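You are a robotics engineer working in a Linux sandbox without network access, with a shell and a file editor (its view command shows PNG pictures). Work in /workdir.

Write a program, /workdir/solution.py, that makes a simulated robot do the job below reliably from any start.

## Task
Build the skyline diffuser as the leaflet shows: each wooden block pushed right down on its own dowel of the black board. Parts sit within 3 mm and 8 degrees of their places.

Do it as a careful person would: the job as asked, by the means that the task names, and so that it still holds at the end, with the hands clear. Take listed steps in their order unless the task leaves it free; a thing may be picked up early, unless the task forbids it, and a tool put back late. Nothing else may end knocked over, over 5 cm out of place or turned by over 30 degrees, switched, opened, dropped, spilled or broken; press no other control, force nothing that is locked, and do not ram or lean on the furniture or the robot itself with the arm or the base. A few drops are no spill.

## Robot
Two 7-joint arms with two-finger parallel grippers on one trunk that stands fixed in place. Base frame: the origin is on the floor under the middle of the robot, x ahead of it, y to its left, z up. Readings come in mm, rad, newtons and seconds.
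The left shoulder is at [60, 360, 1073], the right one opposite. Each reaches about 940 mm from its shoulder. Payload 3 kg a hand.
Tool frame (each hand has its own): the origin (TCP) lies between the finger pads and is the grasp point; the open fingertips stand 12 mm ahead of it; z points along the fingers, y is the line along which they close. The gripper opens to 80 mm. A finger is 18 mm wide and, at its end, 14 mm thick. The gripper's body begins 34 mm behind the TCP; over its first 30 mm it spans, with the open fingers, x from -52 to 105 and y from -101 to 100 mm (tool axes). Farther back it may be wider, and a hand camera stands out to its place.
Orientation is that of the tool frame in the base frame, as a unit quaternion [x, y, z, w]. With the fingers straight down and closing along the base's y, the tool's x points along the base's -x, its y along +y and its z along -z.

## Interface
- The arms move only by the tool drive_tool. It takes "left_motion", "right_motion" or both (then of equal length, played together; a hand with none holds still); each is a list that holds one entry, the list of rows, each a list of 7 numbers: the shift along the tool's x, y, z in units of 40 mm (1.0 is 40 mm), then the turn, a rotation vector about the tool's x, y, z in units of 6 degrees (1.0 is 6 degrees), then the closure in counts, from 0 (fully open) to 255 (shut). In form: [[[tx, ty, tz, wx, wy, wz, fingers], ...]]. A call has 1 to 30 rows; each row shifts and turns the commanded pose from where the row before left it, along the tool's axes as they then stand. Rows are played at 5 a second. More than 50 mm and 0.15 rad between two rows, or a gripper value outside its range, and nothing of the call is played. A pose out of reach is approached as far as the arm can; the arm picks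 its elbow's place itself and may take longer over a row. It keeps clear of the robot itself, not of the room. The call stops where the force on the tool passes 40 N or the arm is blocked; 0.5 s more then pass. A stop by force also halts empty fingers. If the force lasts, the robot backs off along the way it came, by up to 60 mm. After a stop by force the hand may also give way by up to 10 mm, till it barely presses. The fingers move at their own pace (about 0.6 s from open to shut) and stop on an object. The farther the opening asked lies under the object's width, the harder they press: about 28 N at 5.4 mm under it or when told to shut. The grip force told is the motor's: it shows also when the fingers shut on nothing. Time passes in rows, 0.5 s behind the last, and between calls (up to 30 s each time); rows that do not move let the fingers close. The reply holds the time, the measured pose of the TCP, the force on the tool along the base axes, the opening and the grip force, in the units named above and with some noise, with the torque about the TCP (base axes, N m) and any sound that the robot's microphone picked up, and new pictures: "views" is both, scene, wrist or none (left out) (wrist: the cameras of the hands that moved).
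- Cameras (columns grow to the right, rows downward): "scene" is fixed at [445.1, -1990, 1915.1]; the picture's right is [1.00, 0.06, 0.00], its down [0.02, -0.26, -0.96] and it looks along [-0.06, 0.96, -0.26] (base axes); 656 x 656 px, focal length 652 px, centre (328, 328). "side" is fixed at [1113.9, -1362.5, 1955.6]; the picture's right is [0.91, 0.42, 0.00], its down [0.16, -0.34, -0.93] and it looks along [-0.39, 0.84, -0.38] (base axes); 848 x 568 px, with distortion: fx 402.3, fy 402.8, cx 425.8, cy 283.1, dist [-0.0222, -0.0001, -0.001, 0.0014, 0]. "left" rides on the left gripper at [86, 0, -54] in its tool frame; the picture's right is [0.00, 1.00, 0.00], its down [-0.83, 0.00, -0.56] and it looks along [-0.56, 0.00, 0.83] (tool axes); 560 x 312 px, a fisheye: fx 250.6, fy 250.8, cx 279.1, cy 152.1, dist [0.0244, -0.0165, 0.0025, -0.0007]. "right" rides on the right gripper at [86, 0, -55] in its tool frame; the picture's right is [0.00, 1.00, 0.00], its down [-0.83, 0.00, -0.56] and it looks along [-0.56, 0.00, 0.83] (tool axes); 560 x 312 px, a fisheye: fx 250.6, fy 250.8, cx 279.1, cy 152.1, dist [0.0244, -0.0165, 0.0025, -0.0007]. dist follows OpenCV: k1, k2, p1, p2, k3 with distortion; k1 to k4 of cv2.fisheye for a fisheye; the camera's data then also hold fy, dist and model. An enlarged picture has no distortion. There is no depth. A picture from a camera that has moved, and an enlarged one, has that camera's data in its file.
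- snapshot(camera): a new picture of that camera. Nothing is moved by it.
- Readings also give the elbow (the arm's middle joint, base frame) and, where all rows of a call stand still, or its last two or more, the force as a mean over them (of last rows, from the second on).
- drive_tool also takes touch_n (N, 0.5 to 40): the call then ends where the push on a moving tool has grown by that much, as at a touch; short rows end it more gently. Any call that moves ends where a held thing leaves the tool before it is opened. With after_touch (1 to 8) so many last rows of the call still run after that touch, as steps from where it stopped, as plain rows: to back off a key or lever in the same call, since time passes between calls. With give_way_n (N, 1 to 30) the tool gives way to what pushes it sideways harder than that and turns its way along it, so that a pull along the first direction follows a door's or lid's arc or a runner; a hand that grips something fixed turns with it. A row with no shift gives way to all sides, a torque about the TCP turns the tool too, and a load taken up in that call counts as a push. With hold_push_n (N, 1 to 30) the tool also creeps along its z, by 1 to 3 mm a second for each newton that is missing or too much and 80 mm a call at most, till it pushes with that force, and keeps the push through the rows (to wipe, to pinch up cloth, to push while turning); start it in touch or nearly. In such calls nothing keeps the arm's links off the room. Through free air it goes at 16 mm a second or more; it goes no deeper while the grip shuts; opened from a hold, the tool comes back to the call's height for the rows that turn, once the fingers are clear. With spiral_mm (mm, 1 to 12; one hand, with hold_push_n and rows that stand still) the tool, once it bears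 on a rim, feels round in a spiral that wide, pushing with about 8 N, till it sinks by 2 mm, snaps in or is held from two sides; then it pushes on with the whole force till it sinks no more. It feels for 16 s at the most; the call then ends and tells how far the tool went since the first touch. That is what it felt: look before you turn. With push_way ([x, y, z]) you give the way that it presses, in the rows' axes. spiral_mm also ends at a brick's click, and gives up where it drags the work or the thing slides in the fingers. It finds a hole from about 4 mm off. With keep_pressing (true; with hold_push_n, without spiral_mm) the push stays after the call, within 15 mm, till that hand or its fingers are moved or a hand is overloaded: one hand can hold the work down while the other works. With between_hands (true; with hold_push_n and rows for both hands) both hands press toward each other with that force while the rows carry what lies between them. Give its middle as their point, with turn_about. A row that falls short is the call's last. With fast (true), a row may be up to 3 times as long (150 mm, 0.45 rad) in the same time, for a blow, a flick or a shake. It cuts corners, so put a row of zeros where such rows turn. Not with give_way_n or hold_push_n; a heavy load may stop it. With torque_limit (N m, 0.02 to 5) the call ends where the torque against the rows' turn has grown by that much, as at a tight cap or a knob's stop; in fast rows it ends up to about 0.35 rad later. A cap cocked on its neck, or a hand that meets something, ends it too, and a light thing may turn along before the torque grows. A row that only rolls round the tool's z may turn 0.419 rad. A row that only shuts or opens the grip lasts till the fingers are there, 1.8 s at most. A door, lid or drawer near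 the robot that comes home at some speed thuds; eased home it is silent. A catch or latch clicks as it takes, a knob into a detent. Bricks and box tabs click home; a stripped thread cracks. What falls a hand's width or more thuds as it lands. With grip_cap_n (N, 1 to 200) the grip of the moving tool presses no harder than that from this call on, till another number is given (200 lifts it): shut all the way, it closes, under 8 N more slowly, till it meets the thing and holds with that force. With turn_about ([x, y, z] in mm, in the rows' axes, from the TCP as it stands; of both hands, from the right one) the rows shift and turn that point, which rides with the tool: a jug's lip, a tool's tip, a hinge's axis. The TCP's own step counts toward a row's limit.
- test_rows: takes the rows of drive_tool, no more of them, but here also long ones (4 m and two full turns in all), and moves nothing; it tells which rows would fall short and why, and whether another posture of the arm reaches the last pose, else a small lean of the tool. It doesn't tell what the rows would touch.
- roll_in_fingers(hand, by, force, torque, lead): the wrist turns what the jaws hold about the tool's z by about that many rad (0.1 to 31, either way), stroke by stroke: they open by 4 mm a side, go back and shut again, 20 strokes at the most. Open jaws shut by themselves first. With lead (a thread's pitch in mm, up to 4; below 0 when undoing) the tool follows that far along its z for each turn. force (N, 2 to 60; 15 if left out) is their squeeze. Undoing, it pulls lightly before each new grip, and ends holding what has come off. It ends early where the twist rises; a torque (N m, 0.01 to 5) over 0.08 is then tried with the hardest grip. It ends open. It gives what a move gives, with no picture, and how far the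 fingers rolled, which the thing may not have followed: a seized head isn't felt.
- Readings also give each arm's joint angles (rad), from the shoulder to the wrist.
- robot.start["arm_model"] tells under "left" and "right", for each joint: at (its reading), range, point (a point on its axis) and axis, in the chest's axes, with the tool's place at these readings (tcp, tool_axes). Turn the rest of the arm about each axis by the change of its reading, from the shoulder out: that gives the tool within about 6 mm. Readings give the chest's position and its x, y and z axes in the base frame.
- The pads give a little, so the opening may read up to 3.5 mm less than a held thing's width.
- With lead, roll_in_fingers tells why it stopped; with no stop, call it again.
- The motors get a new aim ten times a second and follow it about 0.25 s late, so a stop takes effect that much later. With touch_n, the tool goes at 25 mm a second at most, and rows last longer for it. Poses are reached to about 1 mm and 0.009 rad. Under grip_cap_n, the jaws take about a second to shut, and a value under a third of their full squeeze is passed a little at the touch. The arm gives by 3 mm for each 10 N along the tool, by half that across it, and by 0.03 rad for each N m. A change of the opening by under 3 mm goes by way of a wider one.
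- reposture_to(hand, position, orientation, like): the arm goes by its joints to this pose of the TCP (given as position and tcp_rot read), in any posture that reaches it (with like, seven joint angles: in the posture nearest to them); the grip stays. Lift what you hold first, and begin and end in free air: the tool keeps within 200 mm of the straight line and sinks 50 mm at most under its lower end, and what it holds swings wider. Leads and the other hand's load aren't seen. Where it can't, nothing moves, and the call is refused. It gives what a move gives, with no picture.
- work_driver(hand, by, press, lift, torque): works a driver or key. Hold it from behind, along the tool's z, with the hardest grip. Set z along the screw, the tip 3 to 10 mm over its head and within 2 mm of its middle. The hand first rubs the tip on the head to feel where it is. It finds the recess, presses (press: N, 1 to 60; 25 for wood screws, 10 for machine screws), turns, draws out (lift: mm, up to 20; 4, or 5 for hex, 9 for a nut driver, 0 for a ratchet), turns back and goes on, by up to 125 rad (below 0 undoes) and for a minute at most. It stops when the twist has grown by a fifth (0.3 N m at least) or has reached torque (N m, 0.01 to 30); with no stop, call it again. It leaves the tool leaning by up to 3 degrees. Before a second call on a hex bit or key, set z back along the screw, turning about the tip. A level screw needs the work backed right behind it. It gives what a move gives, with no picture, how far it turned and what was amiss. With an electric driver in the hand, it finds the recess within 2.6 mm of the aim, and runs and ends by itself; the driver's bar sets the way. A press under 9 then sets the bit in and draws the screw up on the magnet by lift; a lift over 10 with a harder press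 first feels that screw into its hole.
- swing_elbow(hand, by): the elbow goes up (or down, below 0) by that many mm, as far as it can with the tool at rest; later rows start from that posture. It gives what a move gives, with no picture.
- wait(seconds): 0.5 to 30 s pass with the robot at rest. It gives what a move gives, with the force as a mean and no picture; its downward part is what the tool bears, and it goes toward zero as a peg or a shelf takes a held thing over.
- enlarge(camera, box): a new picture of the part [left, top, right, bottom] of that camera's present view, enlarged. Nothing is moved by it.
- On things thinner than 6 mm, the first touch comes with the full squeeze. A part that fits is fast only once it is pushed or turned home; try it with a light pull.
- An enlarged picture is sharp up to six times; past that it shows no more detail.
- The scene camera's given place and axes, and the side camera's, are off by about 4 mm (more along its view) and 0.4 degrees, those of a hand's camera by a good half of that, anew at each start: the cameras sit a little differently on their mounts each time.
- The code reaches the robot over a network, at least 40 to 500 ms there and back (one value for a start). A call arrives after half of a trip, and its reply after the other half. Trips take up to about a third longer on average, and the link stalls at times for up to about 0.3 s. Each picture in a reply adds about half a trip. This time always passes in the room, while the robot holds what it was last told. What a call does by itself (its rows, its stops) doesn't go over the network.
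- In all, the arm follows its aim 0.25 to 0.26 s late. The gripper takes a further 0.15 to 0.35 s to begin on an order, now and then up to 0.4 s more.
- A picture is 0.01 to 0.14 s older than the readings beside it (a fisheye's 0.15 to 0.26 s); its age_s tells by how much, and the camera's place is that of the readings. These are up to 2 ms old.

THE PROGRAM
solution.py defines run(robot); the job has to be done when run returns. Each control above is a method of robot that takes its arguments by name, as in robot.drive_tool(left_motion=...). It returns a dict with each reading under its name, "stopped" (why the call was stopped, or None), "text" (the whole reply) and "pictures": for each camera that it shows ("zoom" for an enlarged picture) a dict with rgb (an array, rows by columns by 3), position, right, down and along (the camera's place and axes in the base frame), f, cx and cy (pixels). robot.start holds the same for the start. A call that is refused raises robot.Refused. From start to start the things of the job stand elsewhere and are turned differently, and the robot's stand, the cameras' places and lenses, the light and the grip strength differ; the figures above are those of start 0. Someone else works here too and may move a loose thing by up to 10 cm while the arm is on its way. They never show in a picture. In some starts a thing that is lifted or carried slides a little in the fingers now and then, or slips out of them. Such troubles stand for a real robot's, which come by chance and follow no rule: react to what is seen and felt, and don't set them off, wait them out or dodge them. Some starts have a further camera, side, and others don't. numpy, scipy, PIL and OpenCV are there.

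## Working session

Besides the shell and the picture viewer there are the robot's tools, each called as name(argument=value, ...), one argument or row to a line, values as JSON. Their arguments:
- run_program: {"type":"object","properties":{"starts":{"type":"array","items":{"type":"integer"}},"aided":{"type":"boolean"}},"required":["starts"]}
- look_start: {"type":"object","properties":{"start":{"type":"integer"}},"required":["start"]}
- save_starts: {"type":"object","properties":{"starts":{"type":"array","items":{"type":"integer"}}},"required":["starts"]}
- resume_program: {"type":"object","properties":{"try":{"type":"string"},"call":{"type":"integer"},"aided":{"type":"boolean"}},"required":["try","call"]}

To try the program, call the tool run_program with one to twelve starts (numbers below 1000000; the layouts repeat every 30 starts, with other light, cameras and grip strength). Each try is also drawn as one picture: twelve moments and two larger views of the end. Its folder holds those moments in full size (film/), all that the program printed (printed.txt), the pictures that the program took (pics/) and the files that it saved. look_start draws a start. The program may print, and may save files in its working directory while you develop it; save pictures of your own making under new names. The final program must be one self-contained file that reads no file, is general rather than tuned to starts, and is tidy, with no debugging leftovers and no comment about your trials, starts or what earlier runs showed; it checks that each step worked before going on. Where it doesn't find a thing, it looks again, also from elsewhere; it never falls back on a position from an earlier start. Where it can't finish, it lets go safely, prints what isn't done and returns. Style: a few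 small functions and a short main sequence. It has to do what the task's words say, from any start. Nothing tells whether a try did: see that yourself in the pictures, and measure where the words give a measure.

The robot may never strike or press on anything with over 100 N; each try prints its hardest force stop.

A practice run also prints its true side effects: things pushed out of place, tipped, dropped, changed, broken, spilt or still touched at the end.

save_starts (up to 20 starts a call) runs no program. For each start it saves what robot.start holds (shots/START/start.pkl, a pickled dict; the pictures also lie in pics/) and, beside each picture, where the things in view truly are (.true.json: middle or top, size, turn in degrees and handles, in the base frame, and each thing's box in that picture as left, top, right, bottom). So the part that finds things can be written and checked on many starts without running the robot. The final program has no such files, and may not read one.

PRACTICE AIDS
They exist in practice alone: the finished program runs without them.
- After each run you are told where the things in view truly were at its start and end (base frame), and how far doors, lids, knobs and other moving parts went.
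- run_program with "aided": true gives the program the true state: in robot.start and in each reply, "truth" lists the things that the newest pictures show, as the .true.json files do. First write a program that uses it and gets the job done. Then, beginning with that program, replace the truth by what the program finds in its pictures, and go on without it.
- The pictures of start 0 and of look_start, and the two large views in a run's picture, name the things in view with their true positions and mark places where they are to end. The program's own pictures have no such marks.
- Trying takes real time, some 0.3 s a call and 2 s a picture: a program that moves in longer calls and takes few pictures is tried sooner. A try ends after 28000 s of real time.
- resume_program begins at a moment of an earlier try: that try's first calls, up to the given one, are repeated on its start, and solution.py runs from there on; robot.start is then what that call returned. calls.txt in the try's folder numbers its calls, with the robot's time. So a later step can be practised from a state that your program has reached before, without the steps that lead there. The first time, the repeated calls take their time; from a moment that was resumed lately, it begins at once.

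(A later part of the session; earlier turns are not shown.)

```bash
cd /workdir && ls && wc -l src/* solution.py && cat src/a_base.py src/b_vision.py
```

```text
mk.sh
pics
runs
shots
solution.py
src
start0
tmp
   203 src/a_base.py
   353 src/b_vision.py
   211 src/c_arm.py
   216 src/d_table.py
   293 src/e_job.py
   100 src/z_dev.py
  1376 solution.py
  2752 total
"""Build the skyline diffuser: every block goes down on its dowel, shortest blocks first.

The board is drawn near, the hand cameras are calibrated on it, and each block is then found,
gripped, measured in the fingers and lowered on its dowel by touch. Units are mm, degrees and N.
Poses are 4 x 4 matrices in the base frame unless a name says otherwise.
"""
import itertools
from dataclasses import dataclass
from functools import cached_property

import cv2
import numpy as np
from numpy.linalg import inv, norm
from scipy.linalg import block_diag
from scipy.optimize import linear_sum_assignment
from scipy.spatial.transform import Rotation

# The kit: the leaflet's steps with each block's height, and its plan "from above".
HEIGHT = {"cream": 30, "orange": 55, "brown": 80, "teal": 105}
PLAN = [["teal", "brown", "orange", "cream"],
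        ["cream", "orange", "brown", "teal"],
        ["brown", "cream", "teal", "orange"],
        ["plate", "teal", "cream", "brown"]]
CELLS = {(row, col): kind for row, line in enumerate(PLAN) for col, kind in enumerate(line) if kind in HEIGHT}
PLATE = (3, 0)
WIDTH, PITCH = 40, 41.5
BOARD_HALF, RAIL_INSIDE = 100, 83.4
FLOOR, RAIL_TOP, DOWEL_TIP = 25, 33, 41  # heights over the board's foot

# The table: its height, the strip that is worked on, and where both arms reach the whole board.
TABLE = 740
WORK_X, WORK_Y = (545, 945), (-650, 700)
BOARD_X = 660

SIDES = {"left": 1, "right": -1}


class Mishap(Exception):
    """A step did not work out; the table has to be looked at again."""


# ---------------------------------------------------------------- geometry

def frame(position=(0, 0, 0), turn=(0, 0, 0)):
    """A pose from a position and a rotation vector."""
    pose = np.eye(4)
    pose[:3, :3] = Rotation.from_rotvec(np.array(turn, float), degrees=True).as_matrix()
    pose[:3, 3] = position
    return pose


def level(position, yaw):
    return frame(position, (0, 0, yaw))


def pointing_down(position, yaw=0, lean=0):
    """A tool pose: at yaw 0 the camera is on the robot's side, and lean swings the fingers ahead."""
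    return level(position, yaw) @ frame(turn=(0, 180 - lean, 0))


def shifted(pose, by):
    return frame(by) @ pose


def at_height(pose, z):
    return shifted(pose, (0, 0, z - pose[2, 3]))


def apply(pose, points):
    return np.asarray(points, float) @ pose[:3, :3].T + pose[:3, 3]


def heading(vector):
    return np.degrees(np.arctan2(vector[1], vector[0]))


def wrap(angle, period=360):
    return (angle + period / 2) % period - period / 2


def turn_between(first, second):
    """The rotation vector from one pose to another, in the first one's axes."""
    return Rotation.from_matrix(first[:3, :3].T @ second[:3, :3]).as_rotvec(degrees=True)


def cell_centre(cell):
    """Where a cell's dowel stands, in the board's frame."""
    return np.array([(1.5 - cell[0]) * PITCH, (1.5 - cell[1]) * PITCH, FLOOR])


CORNERS = np.array(list(itertools.product((-1, 1), repeat=3)))
QUARTER_TURNS = [level((0, 0, 0), yaw) for yaw in (0, 90, 180, 270)]


@dataclass(eq=False)
class Box:
    pose: np.ndarray  # of its middle
    half: np.ndarray

    @classmethod
    def between(cls, pose, low, high):
        return cls(pose @ frame(np.add(low, high) / 2), np.abs(np.subtract(high, low)) / 2)

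    def corners(self, margin=0):
        return apply(self.pose, CORNERS * (self.half + margin))

    def column(self):
        """An upright box of great height around this one."""
        return Box.between(np.eye(4), self.corners().min(0) - (0, 0, 2000), self.corners().max(0) + (0, 0, 2000))


def hidden(points, eye, boxes, margin):
    """Which of the points lie behind one of the boxes, or in it, as seen from eye."""
    poses, half = np.array([box.pose for box in boxes]), np.array([box.half for box in boxes])[:, None] + margin
    start = (eye - poses[:, None, :3, 3]) @ poses[:, :3, :3]
    rays = (points - eye) @ poses[:, :3, :3] + 1e-9
    near, far = (-half - start) / rays, (half - start) / rays
    enters, leaves = np.minimum(near, far).max(2), np.maximum(near, far).min(2)
    return ((enters < leaves) & (enters < 1) & (leaves > 0)).any(0)


def gaps(firsts, seconds):
    """For every pair of boxes, their widest separation along a face normal or a pair of edges."""
    a, b = np.array([box.pose for box in firsts])[:, None], np.array([box.pose for box in seconds])[None]
    a, b = np.broadcast_arrays(a, b)
    axes_a, axes_b = a[..., :3, :3].swapaxes(-1, -2), b[..., :3, :3].swapaxes(-1, -2)
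    crossed = np.cross(axes_a[:, :, :, None], axes_b[:, :, None]).reshape(*a.shape[:2], 9, 3)
    length = norm(crossed, axis=-1, keepdims=True)
    crossed = np.where(length > 1e-3, crossed / np.maximum(length, 1e-3), axes_a[:, :, :1])
    axes = np.concatenate([axes_a, axes_b, crossed], axis=2)
    spread = (np.abs(axes @ a[..., :3, :3]) * np.array([box.half for box in firsts])[:, None, None]).sum(-1)
    spread += (np.abs(axes @ b[..., :3, :3]) * np.array([box.half for box in seconds])[None, :, None]).sum(-1)
    return (np.abs(axes @ (b - a)[..., :3, 3:])[..., 0] - spread).max(-1)


@dataclass(eq=False)
class Block:
    kind: str
    pose: np.ndarray  # of its middle, with z pointing away from the hole
    sure: bool = True  # if not, it needs a close look

    @property
    def half(self):
        return np.array([WIDTH, WIDTH, HEIGHT[self.kind]]) / 2

    @property
    def box(self):
        return Box(self.pose, self.half)

    @property
    def top(self):
        return self.box.corners()[:, 2].max()

    @property
    def bottom(self):
        return self.box.corners()[:, 2].min()

    @property
    def stands(self):
        """Whether it is on end, either way up."""
        return abs(self.pose[2, 2]) > 0.98

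    @property
    def rests_flat(self):
        """Whether one of its faces lies on the table or on a mat."""
        return np.abs(self.pose[2, :3]).max() > 0.98 and self.bottom < TABLE + 12

    @property
    def shape(self):
        """Its six faces, less a little for the eased edges; corners run clockwise as seen from outside."""
        square = np.array([(1, -1, -1), (1, -1, 1), (1, 1, 1), (1, 1, -1)])
        return [np.roll(side, axis, axis=1) * (self.half - 0.3) for axis in range(3) for side in (square, -square[::-1])]


def seated_block(board, cell):
    return Block(CELLS[cell], board @ frame(cell_centre(cell) + (0, 0, HEIGHT[CELLS[cell]] / 2)))


def board_box(board, top=RAIL_TOP):
    return Box.between(board, (-BOARD_HALF, -BOARD_HALF, 0), (BOARD_HALF, BOARD_HALF, top))


def wood_boxes(board):
    """What is not black on the board: its rails, its dowels and its plate."""
    rail = ((RAIL_INSIDE, -BOARD_HALF, 0), (BOARD_HALF, BOARD_HALF, RAIL_TOP))
    dowels = [Box.between(board @ frame(cell_centre(cell)), (-4, -4, 0), (4, 4, DOWEL_TIP - FLOOR)) for cell in CELLS]
    plate = Box.between(board @ frame(cell_centre(PLATE)), (-18, -18, 0), (18, 18, 2))
    return [Box.between(board @ turn, *rail) for turn in QUARTER_TURNS] + dowels + [plate]


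def finger_boxes(tool, opening):
    """Each finger as three steps, since it thickens toward the hand."""
    steps = ((12, -4, 14), (-4, -16, 19), (-16, -34, 24.5))
    return [Box.between(tool, (-9.5, side * opening / 2, low), (9.5, side * (opening / 2 + thick), high))
            for side in (-1, 1) for low, high, thick in steps]


def hand_boxes(tool, opening):
    """The fingers, the gripper's body, what stands out from it on both sides, and the wrist."""
    parts = (((-21, -102, -34), (21, 102, -64)), ((-32, -104, -64), (32, 104, -105)),
             ((-52, -32, -34), (-21, 32, -90)), ((68, -17, -48), (105, 17, -92)), ((-58, -58, -100), (58, 58, -230)))
    return finger_boxes(tool, opening) + [Box.between(tool, low, high) for low, high in parts]


# ---------------------------------------------------------------- pictures

def camera_pose(picture):
    pose = frame(picture["position"])
    pose[:3, :3] = np.column_stack([picture["right"], picture["down"], picture["along"]])
    return pose


class Camera:
    """A hand camera: its nominal place on the tool, its calibration and its colour cast."""

    def __init__(self, place):
        self.place = place
        self.correction = np.eye(4)
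        self.grey = None


class View:
    """An undistorted picture of a hand camera."""

    def __init__(self, picture, camera, opening):
        self.camera, self.f = camera, picture["f"]
        self.centre = np.array([picture["cx"], picture["cy"]]) - 0.5
        self.given = camera_pose(picture)
        self.tool = self.given @ inv(camera.place)
        self.rgb = cv2.GaussianBlur(picture["rgb"].astype(np.float32), (0, 0), 0.7)
        self.size = self.rgb.shape[:2]
        self.hand = finger_boxes(self.tool, opening) + [Box.between(self.tool, (-21, -102, -34), (21, 102, -64))]
        if camera.grey is None:
            self.learn_grey()

    @property
    def pose(self):
        return self.given @ self.camera.correction

    @property
    def eye(self):
        return self.pose[:3, 3]

    def project(self, points):
        local = apply(inv(self.pose), points)
        return self.f * local[..., :2] / np.maximum(local[..., 2:], 1) + self.centre

    def inside(self, pixels, margin=0):
        return ((pixels >= margin) & (pixels <= np.array(self.size[::-1]) - 1 - margin)).all(-1)

    def read(self, image, points):
        """The image's values at these points of the room; zero outside the picture."""
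        pixels = self.project(points)
        inside = self.inside(pixels)
        cols, rows = np.moveaxis(np.rint(pixels * inside[..., None]).astype(int), -1, 0)
        return image[rows, cols] * inside.reshape(inside.shape + (1,) * (image.ndim - 2))

    def visible(self, points, boxes, margin=1.5):
        return self.inside(self.project(points), 4) & ~hidden(points, self.eye, self.hand + list(boxes), margin)

    def cover(self, boxes, margin=0):
        """The pixels that these boxes take up."""
        mask = np.zeros(self.size, np.uint8)
        for box in boxes:
            outline = cv2.convexHull(self.project(box.corners(margin)).astype(np.float32))
            cv2.fillConvexPoly(mask, np.rint(outline).astype(np.int32), 1)
        return mask > 0

    def learn_grey(self):
        """Take the table, the least coloured of what is light on it, as the measure of the light's colour."""
        points = np.array([(x, self.eye[1] + y, TABLE) for x in range(580, 920, 10) for y in range(-300, 301, 10)])
        colours = self.read(self.rgb, points[self.visible(points, [])]) + 1
        colours = colours[colours.sum(1) > 0.7 * np.percentile(colours.sum(1), 75)]
        warmth = colours[:, 0] / colours[:, 2]
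        self.camera.grey = np.median(colours[warmth < np.percentile(warmth, 60)], axis=0)

    @cached_property
    def tones(self):
        """Redness, yellowness and lightness, each as a logarithm and relative to the table."""
        red, green, blue = np.moveaxis((cv2.GaussianBlur(self.rgb, (0, 0), 0.8) + 1) / self.camera.grey, -1, 0)
        return np.log(red / green), np.log(green / blue), np.log((red + green + blue) / 3)

    @cached_property
    def paint(self):
        """Which pixels have the colour of each kind of block; bare wood counts as cream."""
        red, yellow, light = self.tones
        teal = red < -0.15
        orange = red + 0.15 * light > 0.42
        cream = ~teal & ~orange & (yellow > 0.14) & (yellow > 1.5 * red) & (red < 0.3) & (light > -1.6)
        brown = ~orange & ~cream & (red > 0.17)
        return {"cream": cream, "orange": orange, "brown": brown, "teal": teal}

    @cached_property
    def plain(self):
        """The pixels that show neither a block's colour nor the hand."""
        return ~np.any(list(self.paint.values()), axis=0) & ~self.cover(self.hand, 2)


# ---------------------------------------------------------------- fitting outlines to edges

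def outline(view, shape, pose, hiders):
    """Visible points on the outlines of the shape's convex solids and flat faces, and their normals in the picture."""
    points, normals = [np.empty((0, 3))], [np.empty((0, 2))]
    for solid in shape:
        pixels = view.project(apply(pose, solid))
        if len(solid) == 4 and cv2.contourArea(pixels.astype(np.float32), True) < 1.5 * np.ptp(pixels, axis=0).max():
            continue  # a face that is turned away, or seen edge on
        first = cv2.convexHull(pixels.astype(np.float32), returnPoints=False)[:, 0]
        second = np.roll(first, -1)
        runs = pixels[second] - pixels[first]
        lengths = norm(runs, axis=1) + 1e-9
        ends = np.cumsum(lengths)
        along = np.linspace(0, ends[-1], int(np.clip(ends[-1] / 3, 8, 200)), endpoint=False) + 1e-6
        edge = np.minimum(np.searchsorted(ends, along), len(ends) - 1)
        rest = ((ends[edge] - along) / lengths[edge])[:, None]
        points.append(solid[first[edge]] * rest + solid[second[edge]] * (1 - rest))
        normals.append(runs[edge][:, ::-1] * (1, -1) / lengths[edge, None])
    points, normals = np.vstack(points), np.vstack(normals)
    seen = view.visible(apply(pose, points), hiders)
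    return points[seen], normals[seen]


def contrast(view, pixels, normals, offsets):
    """The strength of the colour step across each normal, at offsets half a pixel apart."""
    offsets = np.r_[offsets[0] - 1, offsets[0] - 0.5, offsets, offsets[-1] + 0.5, offsets[-1] + 1]
    line = pixels[:, None] + normals[:, None] * offsets[:, None]
    tangents = (normals[:, ::-1] * (1, -1))[:, None]
    colours = np.mean([cv2.remap(view.rgb, (line + side * tangents).astype(np.float32), None, cv2.INTER_LINEAR,
                                 borderMode=cv2.BORDER_REPLICATE) for side in (-1.5, 0, 1.5)], axis=0)
    return norm(colours[:, 4:] - colours[:, :-4], axis=2)


def find_edges(view, pixels, normals, reach):
    """How far along its normal each point's edge lies, and a weight that is zero where there is none."""
    offsets = np.arange(-np.ceil(reach) - 0.5, np.ceil(reach) + 0.6, 0.5)
    steps = contrast(view, pixels, normals, offsets)
    peaks = (steps[:, 1:-1] >= steps[:, :-2]) & (steps[:, 1:-1] > steps[:, 2:])
    best = np.argmax(peaks * np.sqrt(steps[:, 1:-1]) * np.exp(-0.5 * (offsets[1:-1] / reach) ** 2), axis=1)
    rows = np.arange(len(best))
    before, peak, after = steps[rows, best], steps[rows, best + 1], steps[rows, best + 2]
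    between = np.clip(0.25 * (before - after) / np.minimum(before - 2 * peak + after, -1e-6), -0.25, 0.25)
    return offsets[best + 1] + between, peaks[rows, best] * np.clip((peak - 3) / 10, 0, 1)


def fit(views, shape, pose, slack, hiders=(), reaches=(4, 3, 2, 1.5, 1, 1), axes=np.eye(4), camera_slack=None):
    """Move a shape until its outlines lie on the pictures' edges.

    slack is the doubt about the pose's shift and turn, in the given axes; reaches are how far, in mm,
    edges are sought in each round. With camera_slack the camera is calibrated along with the pose.
    Returns the pose and the share of the outline that lies on an edge.
    """
    to_axes = block_diag(*[axes[:3, :3].T @ pose[:3, :3]] * 2, np.eye(6))
    prior = to_axes.T @ np.diag(np.maximum(np.r_[slack, camera_slack or [0] * 6], 1e-3) ** -2) @ to_axes
    moved, share = np.zeros(12), 0
    for reach in reaches:
        rows, misses, weights, hits = [], [], [], []
        for view in views:
            points, normals = outline(view, shape, pose, hiders)
            if len(points) == 0:
                continue
            to_camera = inv(view.pose) @ pose
            local = apply(to_camera, points)
            scale = view.f / np.median(local[:, 2])
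            miss, weight = find_edges(view, view.project(apply(pose, points)), normals, max(reach * scale, 1.5))
            slope = view.f / local[:, 2:] * np.c_[normals, -(normals * local[:, :2]).sum(1) / local[:, 2]]
            own = slope @ to_camera[:3, :3]
            rows.append(np.c_[own, np.radians(np.cross(points, own)), -slope, -np.radians(np.cross(local, slope))])
            misses.append(miss)
            weights.append(np.c_[weight, np.full(len(miss), max(reach * scale / 2, 0.6))])
            hits.append((weight > 0) & (np.abs(miss) < max(0.8 * scale, 1)))
        if not rows:
            return pose, 0
        rows, misses, (weight, spread) = np.vstack(rows), np.concatenate(misses), np.vstack(weights).T
        step = np.zeros(12)
        for _ in range(4):
            trust = 0.2 * weight / (1 + ((misses - rows @ step) / spread) ** 2) ** 2
            step = np.linalg.solve(rows.T @ (rows * trust[:, None]) + prior, rows.T @ (misses * trust) - prior @ moved)
        moved += step
        pose = pose @ frame(step[:3], step[3:6])
        if camera_slack:
            views[0].camera.correction = views[0].camera.correction @ frame(step[6:9], step[9:])
        share = np.concatenate(hits).mean()
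    return pose, share


# ---------------------------------------------------------------- the board

def board_shape(bare_cells):
    """The top of each rail, and the tip of each dowel that is still bare."""
    profile = ((RAIL_INSIDE, -1.8), (RAIL_INSIDE + 1.8, 0), (BOARD_HALF - 1.8, 0), (BOARD_HALF, -1.8))
    rail = [(x, y, RAIL_TOP - 0.3 + z) for x, z in profile for y in (-90, 90)]
    ring = np.array([(np.cos(a), np.sin(a), 0) for a in np.linspace(0, 2 * np.pi, 16, endpoint=False)])
    dowel = np.vstack([ring * 3.8 + (0, 0, DOWEL_TIP - FLOOR - 1.1), ring * 2.7 + (0, 0, DOWEL_TIP - FLOOR)])
    return [apply(turn, rail) for turn in QUARTER_TURNS] + [dowel + cell_centre(cell) for cell in bare_cells]


def fit_board(views, board, seated, hiders, reaches=(3, 2, 1.5, 1, 1), camera_slack=None):
    """Refine the board's place on the table; seated are the cells that have their block."""
    joints = [Box.between(board @ turn, (80, 80, 0), (104, 104, RAIL_TOP)) for turn in QUARTER_TURNS]
    blocks = [seated_block(board, cell).box for cell in seated]
    return fit(views, board_shape(CELLS.keys() - seated), board, (10, 10, 0, 0, 0, 5),
               joints + blocks + list(hiders), reaches, camera_slack=camera_slack)


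def spot_board(views, seated, about_yaw):
    """Roughly where the board is, turned by under 45 degrees from about_yaw, by its rails and its blocks' tops."""
    floor = np.stack(np.meshgrid(np.arange(450, 1050, 2.0), np.arange(-400, 450, 2.0), TABLE, indexing="ij"), -1)[:, :, 0]
    across = np.stack(np.meshgrid(*[np.arange(-160, 161, 2.0)] * 2, indexing="ij"), -1)

    def from_above(kind, height):
        return np.mean([view.read(view.paint[kind], floor + (0, 0, height)) for view in views], axis=0, dtype=np.float32)

    def matches(image, pattern):
        return cv2.filter2D(image, -1, pattern, borderType=cv2.BORDER_CONSTANT)

    wood = from_above("cream", RAIL_TOP)
    tops = {kind: from_above(kind, FLOOR + HEIGHT[kind]) for kind in {CELLS[cell] for cell in seated}}
    best = (-np.inf, None)
    for yaw in about_yaw + np.arange(-45, 45, 2):
        local = across @ level((0, 0, 0), yaw)[:2, :2]
        out = np.abs(local).max(-1)
        rails, beside = (out > 85) & (out < 99), (out > 70) & (out < 82) | (out > 102) & (out < 114)
        match = matches(wood, rails / rails.sum() - beside / beside.sum())
        for kind, image in tops.items():
            squares = [np.abs(local - cell_centre(cell)[:2]).max(-1) < 20 for cell in seated if CELLS[cell] == kind]
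            match += matches(image, np.any(squares, axis=0) / rails.sum() * 2)
        if match.max() > best[0]:
            best = (match.max(), level(floor[np.unravel_index(match.argmax(), match.shape)], yaw))
    return best[1]


def plate_shine(views, board):
    """How much brighter and yellower than the black floor the plate's cell looks."""
    points = apply(board, [cell_centre(PLATE) + (x, y, 0) for x in (-12, 12) for y in (-12, 0, 12)])
    return np.mean([np.median(view.read(view.tones[1] + view.tones[2] + 1, points)) for view in views])


# ---------------------------------------------------------------- the blocks

def standing(kind, step):
    """Poses of a block that stands on the ground, one for each step of yaw."""
    return [level((0, 0, HEIGHT[kind] / 2), yaw) for yaw in range(0, 90, step)]


def lying(step, full_turn=360):
    return [level((0, 0, WIDTH / 2), yaw) @ frame(turn=(0, 90, 0)) for yaw in range(0, full_turn, step)]


def agreement(views, block, hiders):
    """The shares of the block's visible faces that have its colour and that have no block's colour."""
    grid = np.array([p for p in itertools.product((-1, -0.7, 0, 0.7, 1), repeat=3) if np.sum(np.abs(p) == 1) == 1])
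    points, normals = apply(block.pose, grid * block.half), np.trunc(grid) @ block.pose[:3, :3].T
    own, plain = [], []
    for view in views:
        rays = view.eye - points
        seen = ((normals * rays).sum(1) > 0.25 * norm(rays, axis=1)) & view.visible(points, hiders, 0.5)
        own.extend(view.read(view.paint[block.kind], points[seen]))
        plain.extend(view.read(view.plain, points[seen]))
    return (np.mean(own), np.mean(plain)) if len(own) >= 4 else (0, 0)


class Search:
    """Guesses at one more block of a kind, from its colour where no known box explains that."""
    LATTICE = np.array([p for p in itertools.product((-1, 0, 1), repeat=3) if np.sum(np.abs(p)) >= 2])

    def __init__(self, views, kind, known):
        self.views, self.kind = views, kind
        self.maps = [(view.paint[kind] & ~view.cover(known + view.hand, 1.5)).astype(np.int8) - view.plain
                     for view in views]

    def votes(self, points):
        """For each picture: 1 where it shows that colour, -1 where it shows no block."""
        return np.array([view.read(image, points) for view, image in zip(self.views, self.maps)])

    def middles(self, step, heights):
        """The points of a grid at which a block's middle may be."""
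        grid = np.stack(np.meshgrid(np.arange(*WORK_X, step), np.arange(*WORK_Y, step), heights), -1).reshape(-1, 3)
        votes = self.votes(grid)
        return grid[((votes > 0).sum(0) >= 2) & ((votes < 0).sum(0) <= len(self.views) // 4)]

    def scores(self, places, turns):
        half = Block(self.kind, np.eye(4)).half
        within, around = (self.votes(places[:, None] + self.LATTICE * (half + more) @ turns.swapaxes(-1, -2))
                          for more in (-2, 6))
        return (within - (around > 0)).mean(2).sum(0)

    def resting(self):
        """The likeliest few poses in which the block stands or lies on the table."""
        guesses, chosen = [], []
        for rests in (standing(self.kind, 10), lying(10, 180)):
            places = self.middles(4, TABLE + 3 + rests[0][2, 3])
            for rest in rests:
                scores = self.scores(places, rest[:3, :3])
                guesses += [(scores[i], shifted(rest, places[i] - rest[:3, 3])) for i in np.argsort(-scores)[:20]]
        for score, pose in sorted(guesses, key=lambda guess: -guess[0]):
            alike = [norm((pose - other)[:3, 3]) < 12 and norm(turn_between(pose, other)) < 15 for other in chosen]
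            if score > 0.3 and len(chosen) < 4 and not any(alike):
                chosen.append(pose)
        return chosen

    def tumbled(self, solids):
        """The likeliest few poses at any height and tilt outside the solids, by narrowing down random ones."""
        random, chosen = np.random.default_rng(0), []
        middles = self.middles(6, np.arange(TABLE + 15, TABLE + 170, 6))
        middles = middles[~hidden(middles, middles + 1e-3, solids, 10)]
        for attempt in range(9):
            if len(middles) == 0:
                break
            places, turns = random.choice(middles, 4000), Rotation.random(4000, random_state=random)
            for spread in (8, 6, 4, 3, 2, 1.5, 1):
                best = np.argsort(-self.scores(places, turns.as_matrix()))[:50].repeat(30)
                places = places[best] + random.normal(0, spread, (len(best), 3))
                turns = turns[best] * Rotation.from_rotvec(random.normal(0, 2 * spread, (len(best), 3)), degrees=True)
            best = self.scores(places, turns.as_matrix()).argmax()
            chosen.append(frame(places[best], turns[best].as_rotvec(degrees=True)))
            if attempt % 3 == 2:
                middles = middles[norm(middles - places[best], axis=1) > 40]
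        return chosen


def best_block(views, kind, guesses, slack, solids):
    """The guess that fits the pictures best once refined, and rests on something; None if none does."""
    found = []
    for pose in guesses:
        block = Block(kind, pose, sure=False)
        block.pose, share = fit(views, block.shape, pose, slack, solids)
        own, plain = agreement(views, block, solids)
        gap = gaps([block.box], solids).min()
        supported = gap > -5 and block.bottom > TABLE - 6 and (gap < 20 or block.bottom < TABLE + 12)
        if supported and share > 0.45 and own > 0.5 and plain < 0.25:
            found.append((share + 0.5 * (own - plain) + 0.05 * block.stands, block))
    return max(found, key=lambda pair: pair[0])[1] if found else None


def held_pose(view, load):
    """The pose in the tool's frame of a held block, which may have slid or swung, and how well that fits."""
    found = []
    for x, z, swing in itertools.product((0, -5, 5, -10, 10), (0, 6, -5, 12), (0, -8, 8, -16, 16)):
        start = view.tool @ frame(turn=(0, swing, 0)) @ shifted(load.pose, (x, 0, z))
        found.append(fit([view], load.shape, start, (5, 0.7, 5, 1, 6, 1), (), (3, 2, 1.5, 1, 0.7), view.tool))
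        if found[-1][1] > 0.93:
            break
    pose, share = max(found, key=lambda pair: pair[1])
    return inv(view.tool) @ pose, share


def shows_hole(view, block, end, hiders):
    """Whether the block's end toward +z (end is 1) or -z (-1) has a dark spot in its middle; None if not in view."""
    disc = np.array([(r * np.cos(a), r * np.sin(a), 0) for r in (0.5, 1) for a in np.arange(8) * np.pi / 4])
    middle = np.array([0, 0, end * block.half[2]])
    eye = apply(inv(block.pose), view.eye) - middle
    if end * eye[2] < 0.35 * norm(eye) or not view.visible(apply(block.pose, middle + 8 * disc), hiders).all():
        return None
    middles = middle + np.array([(x, y, 0) for x in range(-3, 4) for y in range(-3, 4)])[:, None]
    spot, around = (view.read(view.tones[2], apply(block.pose, middles + disc * r)) for r in (2.5, 11))
    return (np.percentile(around, 25, axis=1) - spot.mean(1)).max() > 0.3
```

```bash
cd /workdir && cat src/c_arm.py src/d_table.py
```

```text
# ---------------------------------------------------------------- the arms

class Arm:
    """One arm with its gripper and camera.

    aim is the pose that it was last told to take, and load the block that it holds, in the tool's frame.
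    """

    def __init__(self, robot, side):
        self.robot, self.side = robot, side
        self.read(robot.start)
        self.aim = self.pose
        self.fingers = 0
        self.load = None
        self.shoulder = np.add(robot.start["chest position"], robot.start["arm_model"][side]["point"][1])
        self.camera = Camera(inv(self.pose) @ camera_pose(robot.start["pictures"][side]))

    def read(self, reply):
        self.pose = frame(reply[f"{self.side}_position"])
        self.pose[:3, :3] = Rotation.from_quat(reply[f"{self.side}_tcp_rot"]).as_matrix()
        self.opening = reply[f"{self.side}_grip_width"]

    def twist(self, tool):
        """How far the hand is turned from the arm's own direction, in the sense of its last joint."""
        turned = heading(tool[:3, 1]) - 90 - heading(tool[:3, 3] - self.shoulder)
        return wrap(SIDES[self.side] * turned + 45) - 45

    def spare_reach(self, tool):
        """How much farther the wrist could be from the shoulder with the tool in this pose."""
        along = tool[:3, 2]
        out = tool[:3, 3] - 207 * along - self.shoulder
        return 719 - np.hypot(out @ along, norm(np.cross(out, along)) - 88)

    def within_reach(self, tool):
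        """This pose, drawn toward the shoulder as far as needed."""
        while self.spare_reach(tool) < 20:
            tool = shifted(tool, 0.01 * (self.shoulder - tool[:3, 3]))
        return tool

    def boxes(self, tool):
        """What the hand and its load take up at this pose."""
        return hand_boxes(tool, self.opening) + ([Box(tool @ self.load.pose, self.load.half)] if self.load else [])

    def between(self, start, end, step):
        """Poses along a straight move, on which the hand turns the way that its last joint allows."""
        swing = wrap(heading(end[:3, 3] - self.shoulder) - heading(start[:3, 3] - self.shoulder))
        yaw = SIDES[self.side] * (self.twist(end) - self.twist(start)) + swing
        tilt = turn_between(start, level((0, 0, 0), -yaw) @ end)
        shift = end[:3, 3] - start[:3, 3]
        count = int(np.ceil(max(norm(shift) / step, (abs(yaw) + norm(tilt)) / 7.5, 1)))
        upright = frame(-start[:3, 3]) @ start
        return [level(start[:3, 3] + part * shift, part * yaw) @ upright @ frame(turn=part * tilt)
                for part in np.arange(1, count + 1) / count]

    def rows(self, poses):
        return [[*np.round((inv(last) @ pose)[:3, 3] / 40, 6).tolist(),
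                 *np.round(turn_between(last, pose) / 6, 5).tolist(), self.fingers]
                for last, pose in zip([self.aim] + poses, poses)]

    def route(self, goals, step):
        """Poses that lead from goal to goal, with a short halt at each."""
        legs = [(start, end) for start, end in zip([self.aim, *goals], goals) if norm(end - start) > 1e-6]
        return [pose for start, end in legs for pose in self.between(start, end, step) + [end]] or [goals[-1]]

    def play(self, poses, **options):
        """Drive through these poses; returns why the call was stopped, if it was."""
        reply = self.robot.drive_tool(**{f"{self.side}_motion": [self.rows(poses)]}, **options)
        self.read(reply)
        self.aim = poses[-1]
        if self.load and not 30 < self.opening < 48:
            self.load, self.aim = None, self.pose
            raise Mishap("a block slipped out of the fingers")
        return reply["stopped"]

    def trust_reading(self):
        """Bring aim within the arm's usual error of where the tool really is."""
        off = self.aim[:3, 3] - self.pose[:3, 3]
        turned = np.clip(turn_between(self.pose, self.aim), -0.45, 0.45)
        self.aim = shifted(self.pose, np.clip(off, -0.9, 0.9)) @ frame(turn=turned)

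    def go(self, *goals, step=35, **options):
        """Move straight from goal to goal; returns why the move was stopped, if it was."""
        poses = self.route(goals, step)
        for first in range(0, len(poses), 30):
            stopped = self.play(poses[first:first + 30], **options)
            if stopped:
                self.aim = self.pose
                return stopped
        self.trust_reading()
        return None

    def move(self, *goals, step=35):
        """A move through free air, which has to arrive."""
        stopped = self.go(*goals, step=step)
        if not stopped and norm((self.pose - goals[-1])[:3, 3]) > 5:
            stopped = self.go(goals[-1], step=step)
        if stopped or norm((self.pose - goals[-1])[:3, 3]) > 8:
            raise Mishap(f"the {self.side} arm did not arrive: {stopped or 'out of reach'}")

    def feel_down(self, goal, beyond=0, force=6, step=6):
        """Go down slowly to the goal, or beyond it, till something is touched; returns the height left over."""
        self.go(shifted(goal, (0, 0, -beyond)), step=step, touch_n=force)
        return self.pose[2, 3] - goal[2, 3]

    def rise(self, z):
        return at_height(self.aim, max(z, self.aim[2, 3]))

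    def can_follow(self, *goals):
        legs = [self.between(start, end, 100) for start, end in zip([self.aim, *goals], goals)]
        poses = [pose for leg in legs for pose in leg[::-(len(leg) // 6 + 1)][::-1]]
        return "fall short" not in self.robot.test_rows(**{f"{self.side}_motion": [self.rows(poses)]})["text"]

    def push_down(self, force, rows=5, **options):
        down = (self.aim[:3, :3].T @ (0, 0, -1)).round(4).tolist()
        self.play([self.aim] * rows, hold_push_n=force, push_way=down, **options)
        self.aim = self.pose

    def open(self, opening):
        fingers = round(255 * (1 - opening / 80))
        if fingers != self.fingers:
            self.load, self.fingers = None, fingers
            self.play([self.aim] * 2)

    def shut(self, **options):
        self.fingers = 255
        self.play([self.aim] * 3, **options)

    def look(self, half_width=190):
        """A sharp picture of the middle of the camera's field."""
        box = [280 - half_width, max(156 - half_width, 0), 280 + half_width, min(156 + half_width, 312)]
        return View(self.robot.enlarge(camera=self.side, box=box)["pictures"]["zoom"], self.camera, self.opening)


# ---------------------------------------------------------------- choosing grips

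APPROACH_OPENING, RELEASE_OPENING = 50, 45
LEAST_GAP = 1.5
FURNITURE = [Box.between(np.eye(4), (300, -900, 600), (1300, 900, TABLE)),
             Box.between(np.eye(4), (WORK_X[1] + 5, -900, TABLE), (1300, 900, TABLE + 70)),
             Box.between(np.eye(4), (WORK_X[1] + 45, -900, TABLE), (1300, 900, TABLE + 280))]


def grips(kind):
    """Ways to hold a block, each as its cost and the tool's pose in the block's frame."""
    half = HEIGHT[kind] / 2
    ways = [(0.3 * abs(lean) + 1.5 * (8 - depth) + 2 * back, pointing_down((-back, 0, half - depth), 0, lean))
            for lean in (-10, 0, 10, 20, 30) for depth in (8, 5, 2) for back in (0, 4)]
    ways += [(40 + 0.1 * abs(z) + 0.3 * abs(x), pointing_down((x, 0, z), 0, sign * lean))
             for sign in (-1, 1) for lean in (35, 45, 55, 70, 90, 110, 125, 135, 145, 170)
             for x in (0, -10 * sign) for z in (half - 6, 0.4 * half, 0, -0.4 * half, 6 - half)]
    block = [Block(kind, np.eye(4)).box]
    return [(cost, grip) for cost, grip in ways if gaps(hand_boxes(grip, WIDTH + 10), block).min() > 3]


GRIPS = {kind: grips(kind) for kind in HEIGHT}


def tool_cost(arm, tool, opening, obstacles):
    """How awkward a tool pose is for this arm; infinite if it is out of reach or would hit something."""
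    reach = min(arm.spare_reach(tool), arm.spare_reach(at_height(tool, TABLE + 240)) + 5)
    twist = arm.twist(tool)
    if tool[2, 2] > -0.49 or reach < 8 or not -170 < twist < 105:
        return np.inf
    gap = gaps(hand_boxes(tool, opening), obstacles).min()
    if gap < LEAST_GAP:
        return np.inf
    return 4 * max(7 - gap, 0) + 0.5 * max(35 - reach, 0) + 0.08 * abs(twist) + 30 * max(tool[2, 2] + 0.8, 0)


def holds(arms, block, obstacles, opening=APPROACH_OPENING):
    """For each arm and grip with which this block can be held where it is: the cost and the tool's pose."""
    near = FURNITURE + [box for box in obstacles if norm((box.pose - block.pose)[:2, 3]) < 230 + norm(box.half[:2])]
    found = {}
    for index, (cost, grip) in enumerate(GRIPS[block.kind]):
        tools = [block.pose @ turn @ grip for turn in QUARTER_TURNS]
        tools = [tool for tool in tools if tool[2, 2] < -0.49]
        for arm, tool in itertools.product(arms, tools):
            total = cost / 2 + tool_cost(arm, tool, opening, near)
            if total < found.get((arm, index), (np.inf,))[0]:
                found[arm, index] = (total, tool)
    return found


@dataclass
class Trip:
    """A block's way in one grip to its goal: a cell of the board, or else a place on the table."""
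    cost: float
    arm: Arm
    block: Block
    grip: np.ndarray  # the tool's pose in the block's frame
    goal: np.ndarray
    cell: tuple

    @property
    def pick(self):
        return self.block.pose @ self.grip

    @property
    def put(self):
        return self.goal @ self.grip


def trips(block, picks, puts, cell=None):
    """The trips that the holds at both ends allow, cheapest first."""
    found = []
    for key in filter(puts.__contains__, picks):
        (pick_cost, pick), (put_cost, put) = picks[key], puts[key]
        grip = inv(block.pose) @ pick
        found.append(Trip(pick_cost + put_cost, key[0], block, grip, put @ inv(grip), cell))
    return sorted(found, key=lambda trip: trip.cost)

# ---------------------------------------------------------------- what is on the table

ANY_TILT = (6, 6, 6, 10, 10, 10)
UPSIDE_DOWN = frame(turn=(180, 0, 0))


class Table:
    """What is known about the board and the blocks; views are the pictures of the last survey."""

    def __init__(self):
        self.board = None
        self.seated = set()
        self.loose = []
        self.views = []

    def blocks(self, but=None):
        return [seated_block(self.board, cell) for cell in self.seated] + [b for b in self.loose if b is not but]

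    def boxes(self, but=None, board_top=DOWEL_TIP):
        return [board_box(self.board, board_top)] + [block.box for block in self.blocks(but)]

    def open_cells(self, kind):
        return [cell for cell in CELLS if CELLS[cell] == kind and cell not in self.seated]

    def missing(self, kind):
        return len(self.open_cells(kind)) - sum(block.kind == kind for block in self.loose)

    def skyline(self):
        """The height of the tallest thing."""
        return max([TABLE + DOWEL_TIP] + [block.top for block in self.blocks()])

    def find_board(self):
        """Find the board where it was last seen, or else anywhere; at first its plate tells which way round."""
        def refined(rough):
            return fit_board(self.views, rough, self.seated, [], (5, 4, 3, 2, 1.5, 1))

        if self.board is None:
            rough = spot_board(self.views, (), 0)
            turned = [rough @ turn for turn in QUARTER_TURNS]
            board, share = refined(max(turned, key=lambda pose: plate_shine(self.views, pose)))
        else:
            rough = spot_board(self.views, self.seated, heading(self.board[:3, 0]))
            board, share = max(refined(self.board), refined(rough), key=lambda pair: pair[1])
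        if share < 0.35:
            raise Mishap("the board was not found")
        self.board = board

    def add_blocks(self, guess, slack):
        """Add missing blocks for as long as one of the poses that guess gives for their kind fits."""
        for kind in reversed(HEIGHT):
            while self.missing(kind) > 0:
                block = best_block(self.views, kind, guess(kind), slack, self.boxes(board_top=FLOOR))
                if block is None:
                    break
                self.loose.append(block)

    def find_resting_blocks(self):
        """Keep the blocks that are still where they were, and seek the others on the table."""
        before, self.loose = self.loose, []
        board, known = self.boxes(board_top=FLOOR), [block for block in before if block.sure]
        for block in known:
            solids = board + [other.box for other in known if other is not block]
            again = best_block(self.views, block.kind, [block.pose], (2, 2, 1, 0.5, 0.5, 2), solids)
            if again and norm((again.pose - block.pose)[:3, 3]) < 5:
                self.loose.append(block)
        self.add_blocks(lambda kind: Search(self.views, kind, self.boxes()).resting(), (6, 6, 6, 2, 2, 10))
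        for block in self.loose:
            if not block.sure:
                block.pose, _ = fit(self.views, block.shape, block.pose, (3, 3, 3, 2, 2, 4), self.boxes(block, FLOOR))

    def search(self, views, kind):
        """A search that passes over only what has the same colour."""
        return Search(views, kind, wood_boxes(self.board) + [b.box for b in self.blocks() if b.kind == kind])

    def find_other_blocks(self):
        """Look for missing blocks on their own dowels, and wherever they may have tumbled."""
        for cell, kind in CELLS.items():
            if cell not in self.seated and self.missing(kind) > 0 and self.is_seated(self.views, cell):
                self.seated.add(cell)
        self.add_blocks(lambda kind: self.search(self.views, kind).tumbled(self.boxes(board_top=FLOOR)), ANY_TILT)

    def examine(self, views, block):
        """Settle from close pictures whether the block is there, how it rests and at which end its hole is."""
        self.loose.remove(block)
        solids, search = self.boxes(board_top=FLOOR), self.search(views, block.kind)
        block = best_block(views, block.kind, [block.pose, *search.resting(), *search.tumbled(solids)], ANY_TILT, solids)
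        if block:
            upper, lower = ([shows_hole(view, block, end, solids) for view in views] for end in (1, -1))
            if upper.count(True) - upper.count(False) > lower.count(True) - lower.count(False):
                block.pose = block.pose @ UPSIDE_DOWN
            self.loose.append(block)

    def is_seated(self, views, cell):
        """Whether the pictures show this cell's block right down on its dowel."""
        block = seated_block(self.board, cell)
        hiders = wood_boxes(self.board)[:4] + [b.box for b in self.blocks() if norm(b.pose - block.pose) > 1]
        fits = [fit(views, block.shape, shifted(block.pose, (0, 0, up)), (0.7, 0.7, 4, 1, 1, 2), hiders, (3, 2, 1.5, 1))
                for up in (0, 8, 16)]
        pose, share = max(fits, key=lambda pair: pair[1])
        return share > 0.5 and norm((pose - block.pose)[:3, 3]) < 3 and agreement(views, block, hiders)[0] > 0.5

    def confirm(self, view, target):
        """Refine the blocks around the target in a close picture; tells whether that shows the target."""
        shown = False
        for block in self.loose:
            if norm((block.pose - target.pose)[:2, 3]) < 130:
                hiders = self.boxes(block, FLOOR)
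                slack = (3, 3, 0.5, 0, 0, 4) if block.rests_flat else (3, 3, 1, 3, 3, 4)
                pose, share = fit([view], block.shape, block.pose, slack, hiders)
                if share > 0.65:
                    block.pose = pose
                own, plain = agreement([view], block, hiders)
                if plain > 0.45 and share < 0.65:
                    block.sure = False
                    raise Mishap(f"a {block.kind} block is not where it was")
                shown |= block is target and share > 0.55 and share + own - plain > 1.1
        return shown

    def is_bare(self, place):
        """Whether the pictures show only the table top around this place."""
        points = np.array([(place[0] + x, place[1] + y, TABLE) for x in range(-40, 41, 8) for y in range(-40, 41, 8)])
        shown, bare = np.zeros(len(points), bool), np.zeros(len(points), bool)
        for view in self.views:
            seen = view.visible(points, self.boxes())
            shown |= seen
            bare |= seen & view.read(view.plain & (view.tones[2] > -0.55), points)
        return shown.mean() > 0.8 and bare[shown].mean() > 0.98

    def free_places(self, block):
        """Places on the table for this block, first those that are near, roomy and well in from the edge."""
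        places = np.array([(x, y, TABLE) for x in range(WORK_X[0] + 75, WORK_X[1] - 120, 30) for y in range(*WORK_Y, 35)])
        posts = [Box(frame(place + (0, 0, 20)), np.array([0, 0, 20])) for place in places]
        room = gaps(posts, self.boxes(block)).min(1)
        way = norm(places[:, :2] - block.pose[:2, 3], axis=1)
        order = np.argsort(0.1 * way - np.minimum(room, 110) - np.minimum(places[:, 0] - WORK_X[0], 110))
        return [places[i] for i in order if room[i] > 55 and way[i] > 60 and self.is_bare(places[i])
                and self.is_bare(places[i] + (0, 50 * np.sign(places[i, 1]), 0))]


# ---------------------------------------------------------------- deciding on the next trip

def seat_holds(arms, table, cell):
    return holds(arms, seated_block(table.board, cell), table.boxes(board_top=RAIL_TOP), RELEASE_OPENING)


def pick_holds(arms, table, block):
    return holds(arms, block, table.boxes(block, RAIL_TOP if block.rests_flat else DOWEL_TIP))


def direct_trips(arms, table, blocks, cells):
    """Trips straight to a dowel, with blocks and cells paired so that the most of them can go that way."""
    picks = [pick_holds(arms, table, block) for block in blocks]
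    puts = [seat_holds(arms, table, cell) for cell in cells]
    ways = [[trips(block, pick, put, cell) for cell, put in zip(cells, puts)] for block, pick in zip(blocks, picks)]
    sideways = [[block.pose[1, 3] - apply(table.board, cell_centre(cell))[1] for cell in cells] for block in blocks]
    costs = np.array([[some[0].cost if some else 1000 for some in line] for line in ways]) + np.square(sideways) / 1e4
    pairs = sorted(zip(*linear_sum_assignment(costs)), key=lambda pair: costs[pair])
    return [trip for i, j in pairs for trip in ways[i][j][:4]]


def stopovers(arms, table, block, rests, onward=None):
    """Trips that leave the block on a free place in one of the rests, from where an onward hold can take it."""
    picks, obstacles = pick_holds(arms, table, block), table.boxes(block)
    for place in table.free_places(block)[:30:2] if picks else []:
        goals = onward(place) if onward else None
        found = []
        for rest in rests:
            puts = holds(arms, Block(block.kind, shifted(rest, place)), obstacles)
            if goals is None or not goals.isdisjoint(puts):
                found += trips(block, picks, puts)[:2]
        yield from sorted(found, key=lambda trip: trip.cost)[:4]


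def aside(arms, table, block):
    """Trips that get a block out of the way; it is stood on its hole if one grip can do that."""
    def standing_holds(place):
        return set(holds(arms, Block(block.kind, shifted(upright[0], place)), table.boxes(block)))

    upright = standing(block.kind, 30)
    yield from stopovers(arms, table, block, upright)
    if block.pose[2, 2] < 0.9:
        yield from stopovers(arms, table, block, lying(45), standing_holds)


def blockers(arms, table, block):
    """The loose blocks near this one, first those in the way of its least hindered grip."""
    near = [other for other in table.loose if other is not block and norm((other.pose - block.pose)[:2, 3]) < 140]
    near.sort(key=lambda other: norm((other.pose - block.pose)[:2, 3]))
    fixed = [board_box(table.board)] + [seated_block(table.board, cell).box for cell in table.seated]
    options = [(np.inf, [])]
    for cost, tool in holds(arms, block, fixed).values() if near else []:
        gap = gaps(hand_boxes(tool, APPROACH_OPENING), [other.box for other in near]).min(0)
        options.append((100 * (gap < LEAST_GAP).sum() + cost, [b for b, g in zip(near, gap) if g < LEAST_GAP]))
    worst = min(options, key=lambda option: option[0])[1]
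    return worst, [other for other in near if other not in worst]


def possible_trips(arms, table, kind):
    """Trips that bring this step forward: tumbled blocks first, then to a dowel, then by way of the table."""
    for block in sorted(table.loose, key=lambda block: -block.pose[2, 3]):
        if not block.rests_flat:
            yield from aside(arms, table, block)
    blocks, cells = [block for block in table.loose if block.kind == kind], table.open_cells(kind)
    if not blocks:
        raise Mishap(f"a {kind} block was not found")
    yield from direct_trips(arms, table, blocks, cells)
    seats = {key for cell in cells for key in seat_holds(arms, table, cell)}
    for block in blocks:
        if block.pose[2, 2] > 0.9:
            yield from stopovers(arms, table, block, standing(kind, 30), lambda place: seats)
        else:
            yield from aside(arms, table, block)
    for groups in zip(*[blockers(arms, table, block) for block in blocks]):
        for other in itertools.chain(*groups):
            yield from aside(arms, table, other)
```

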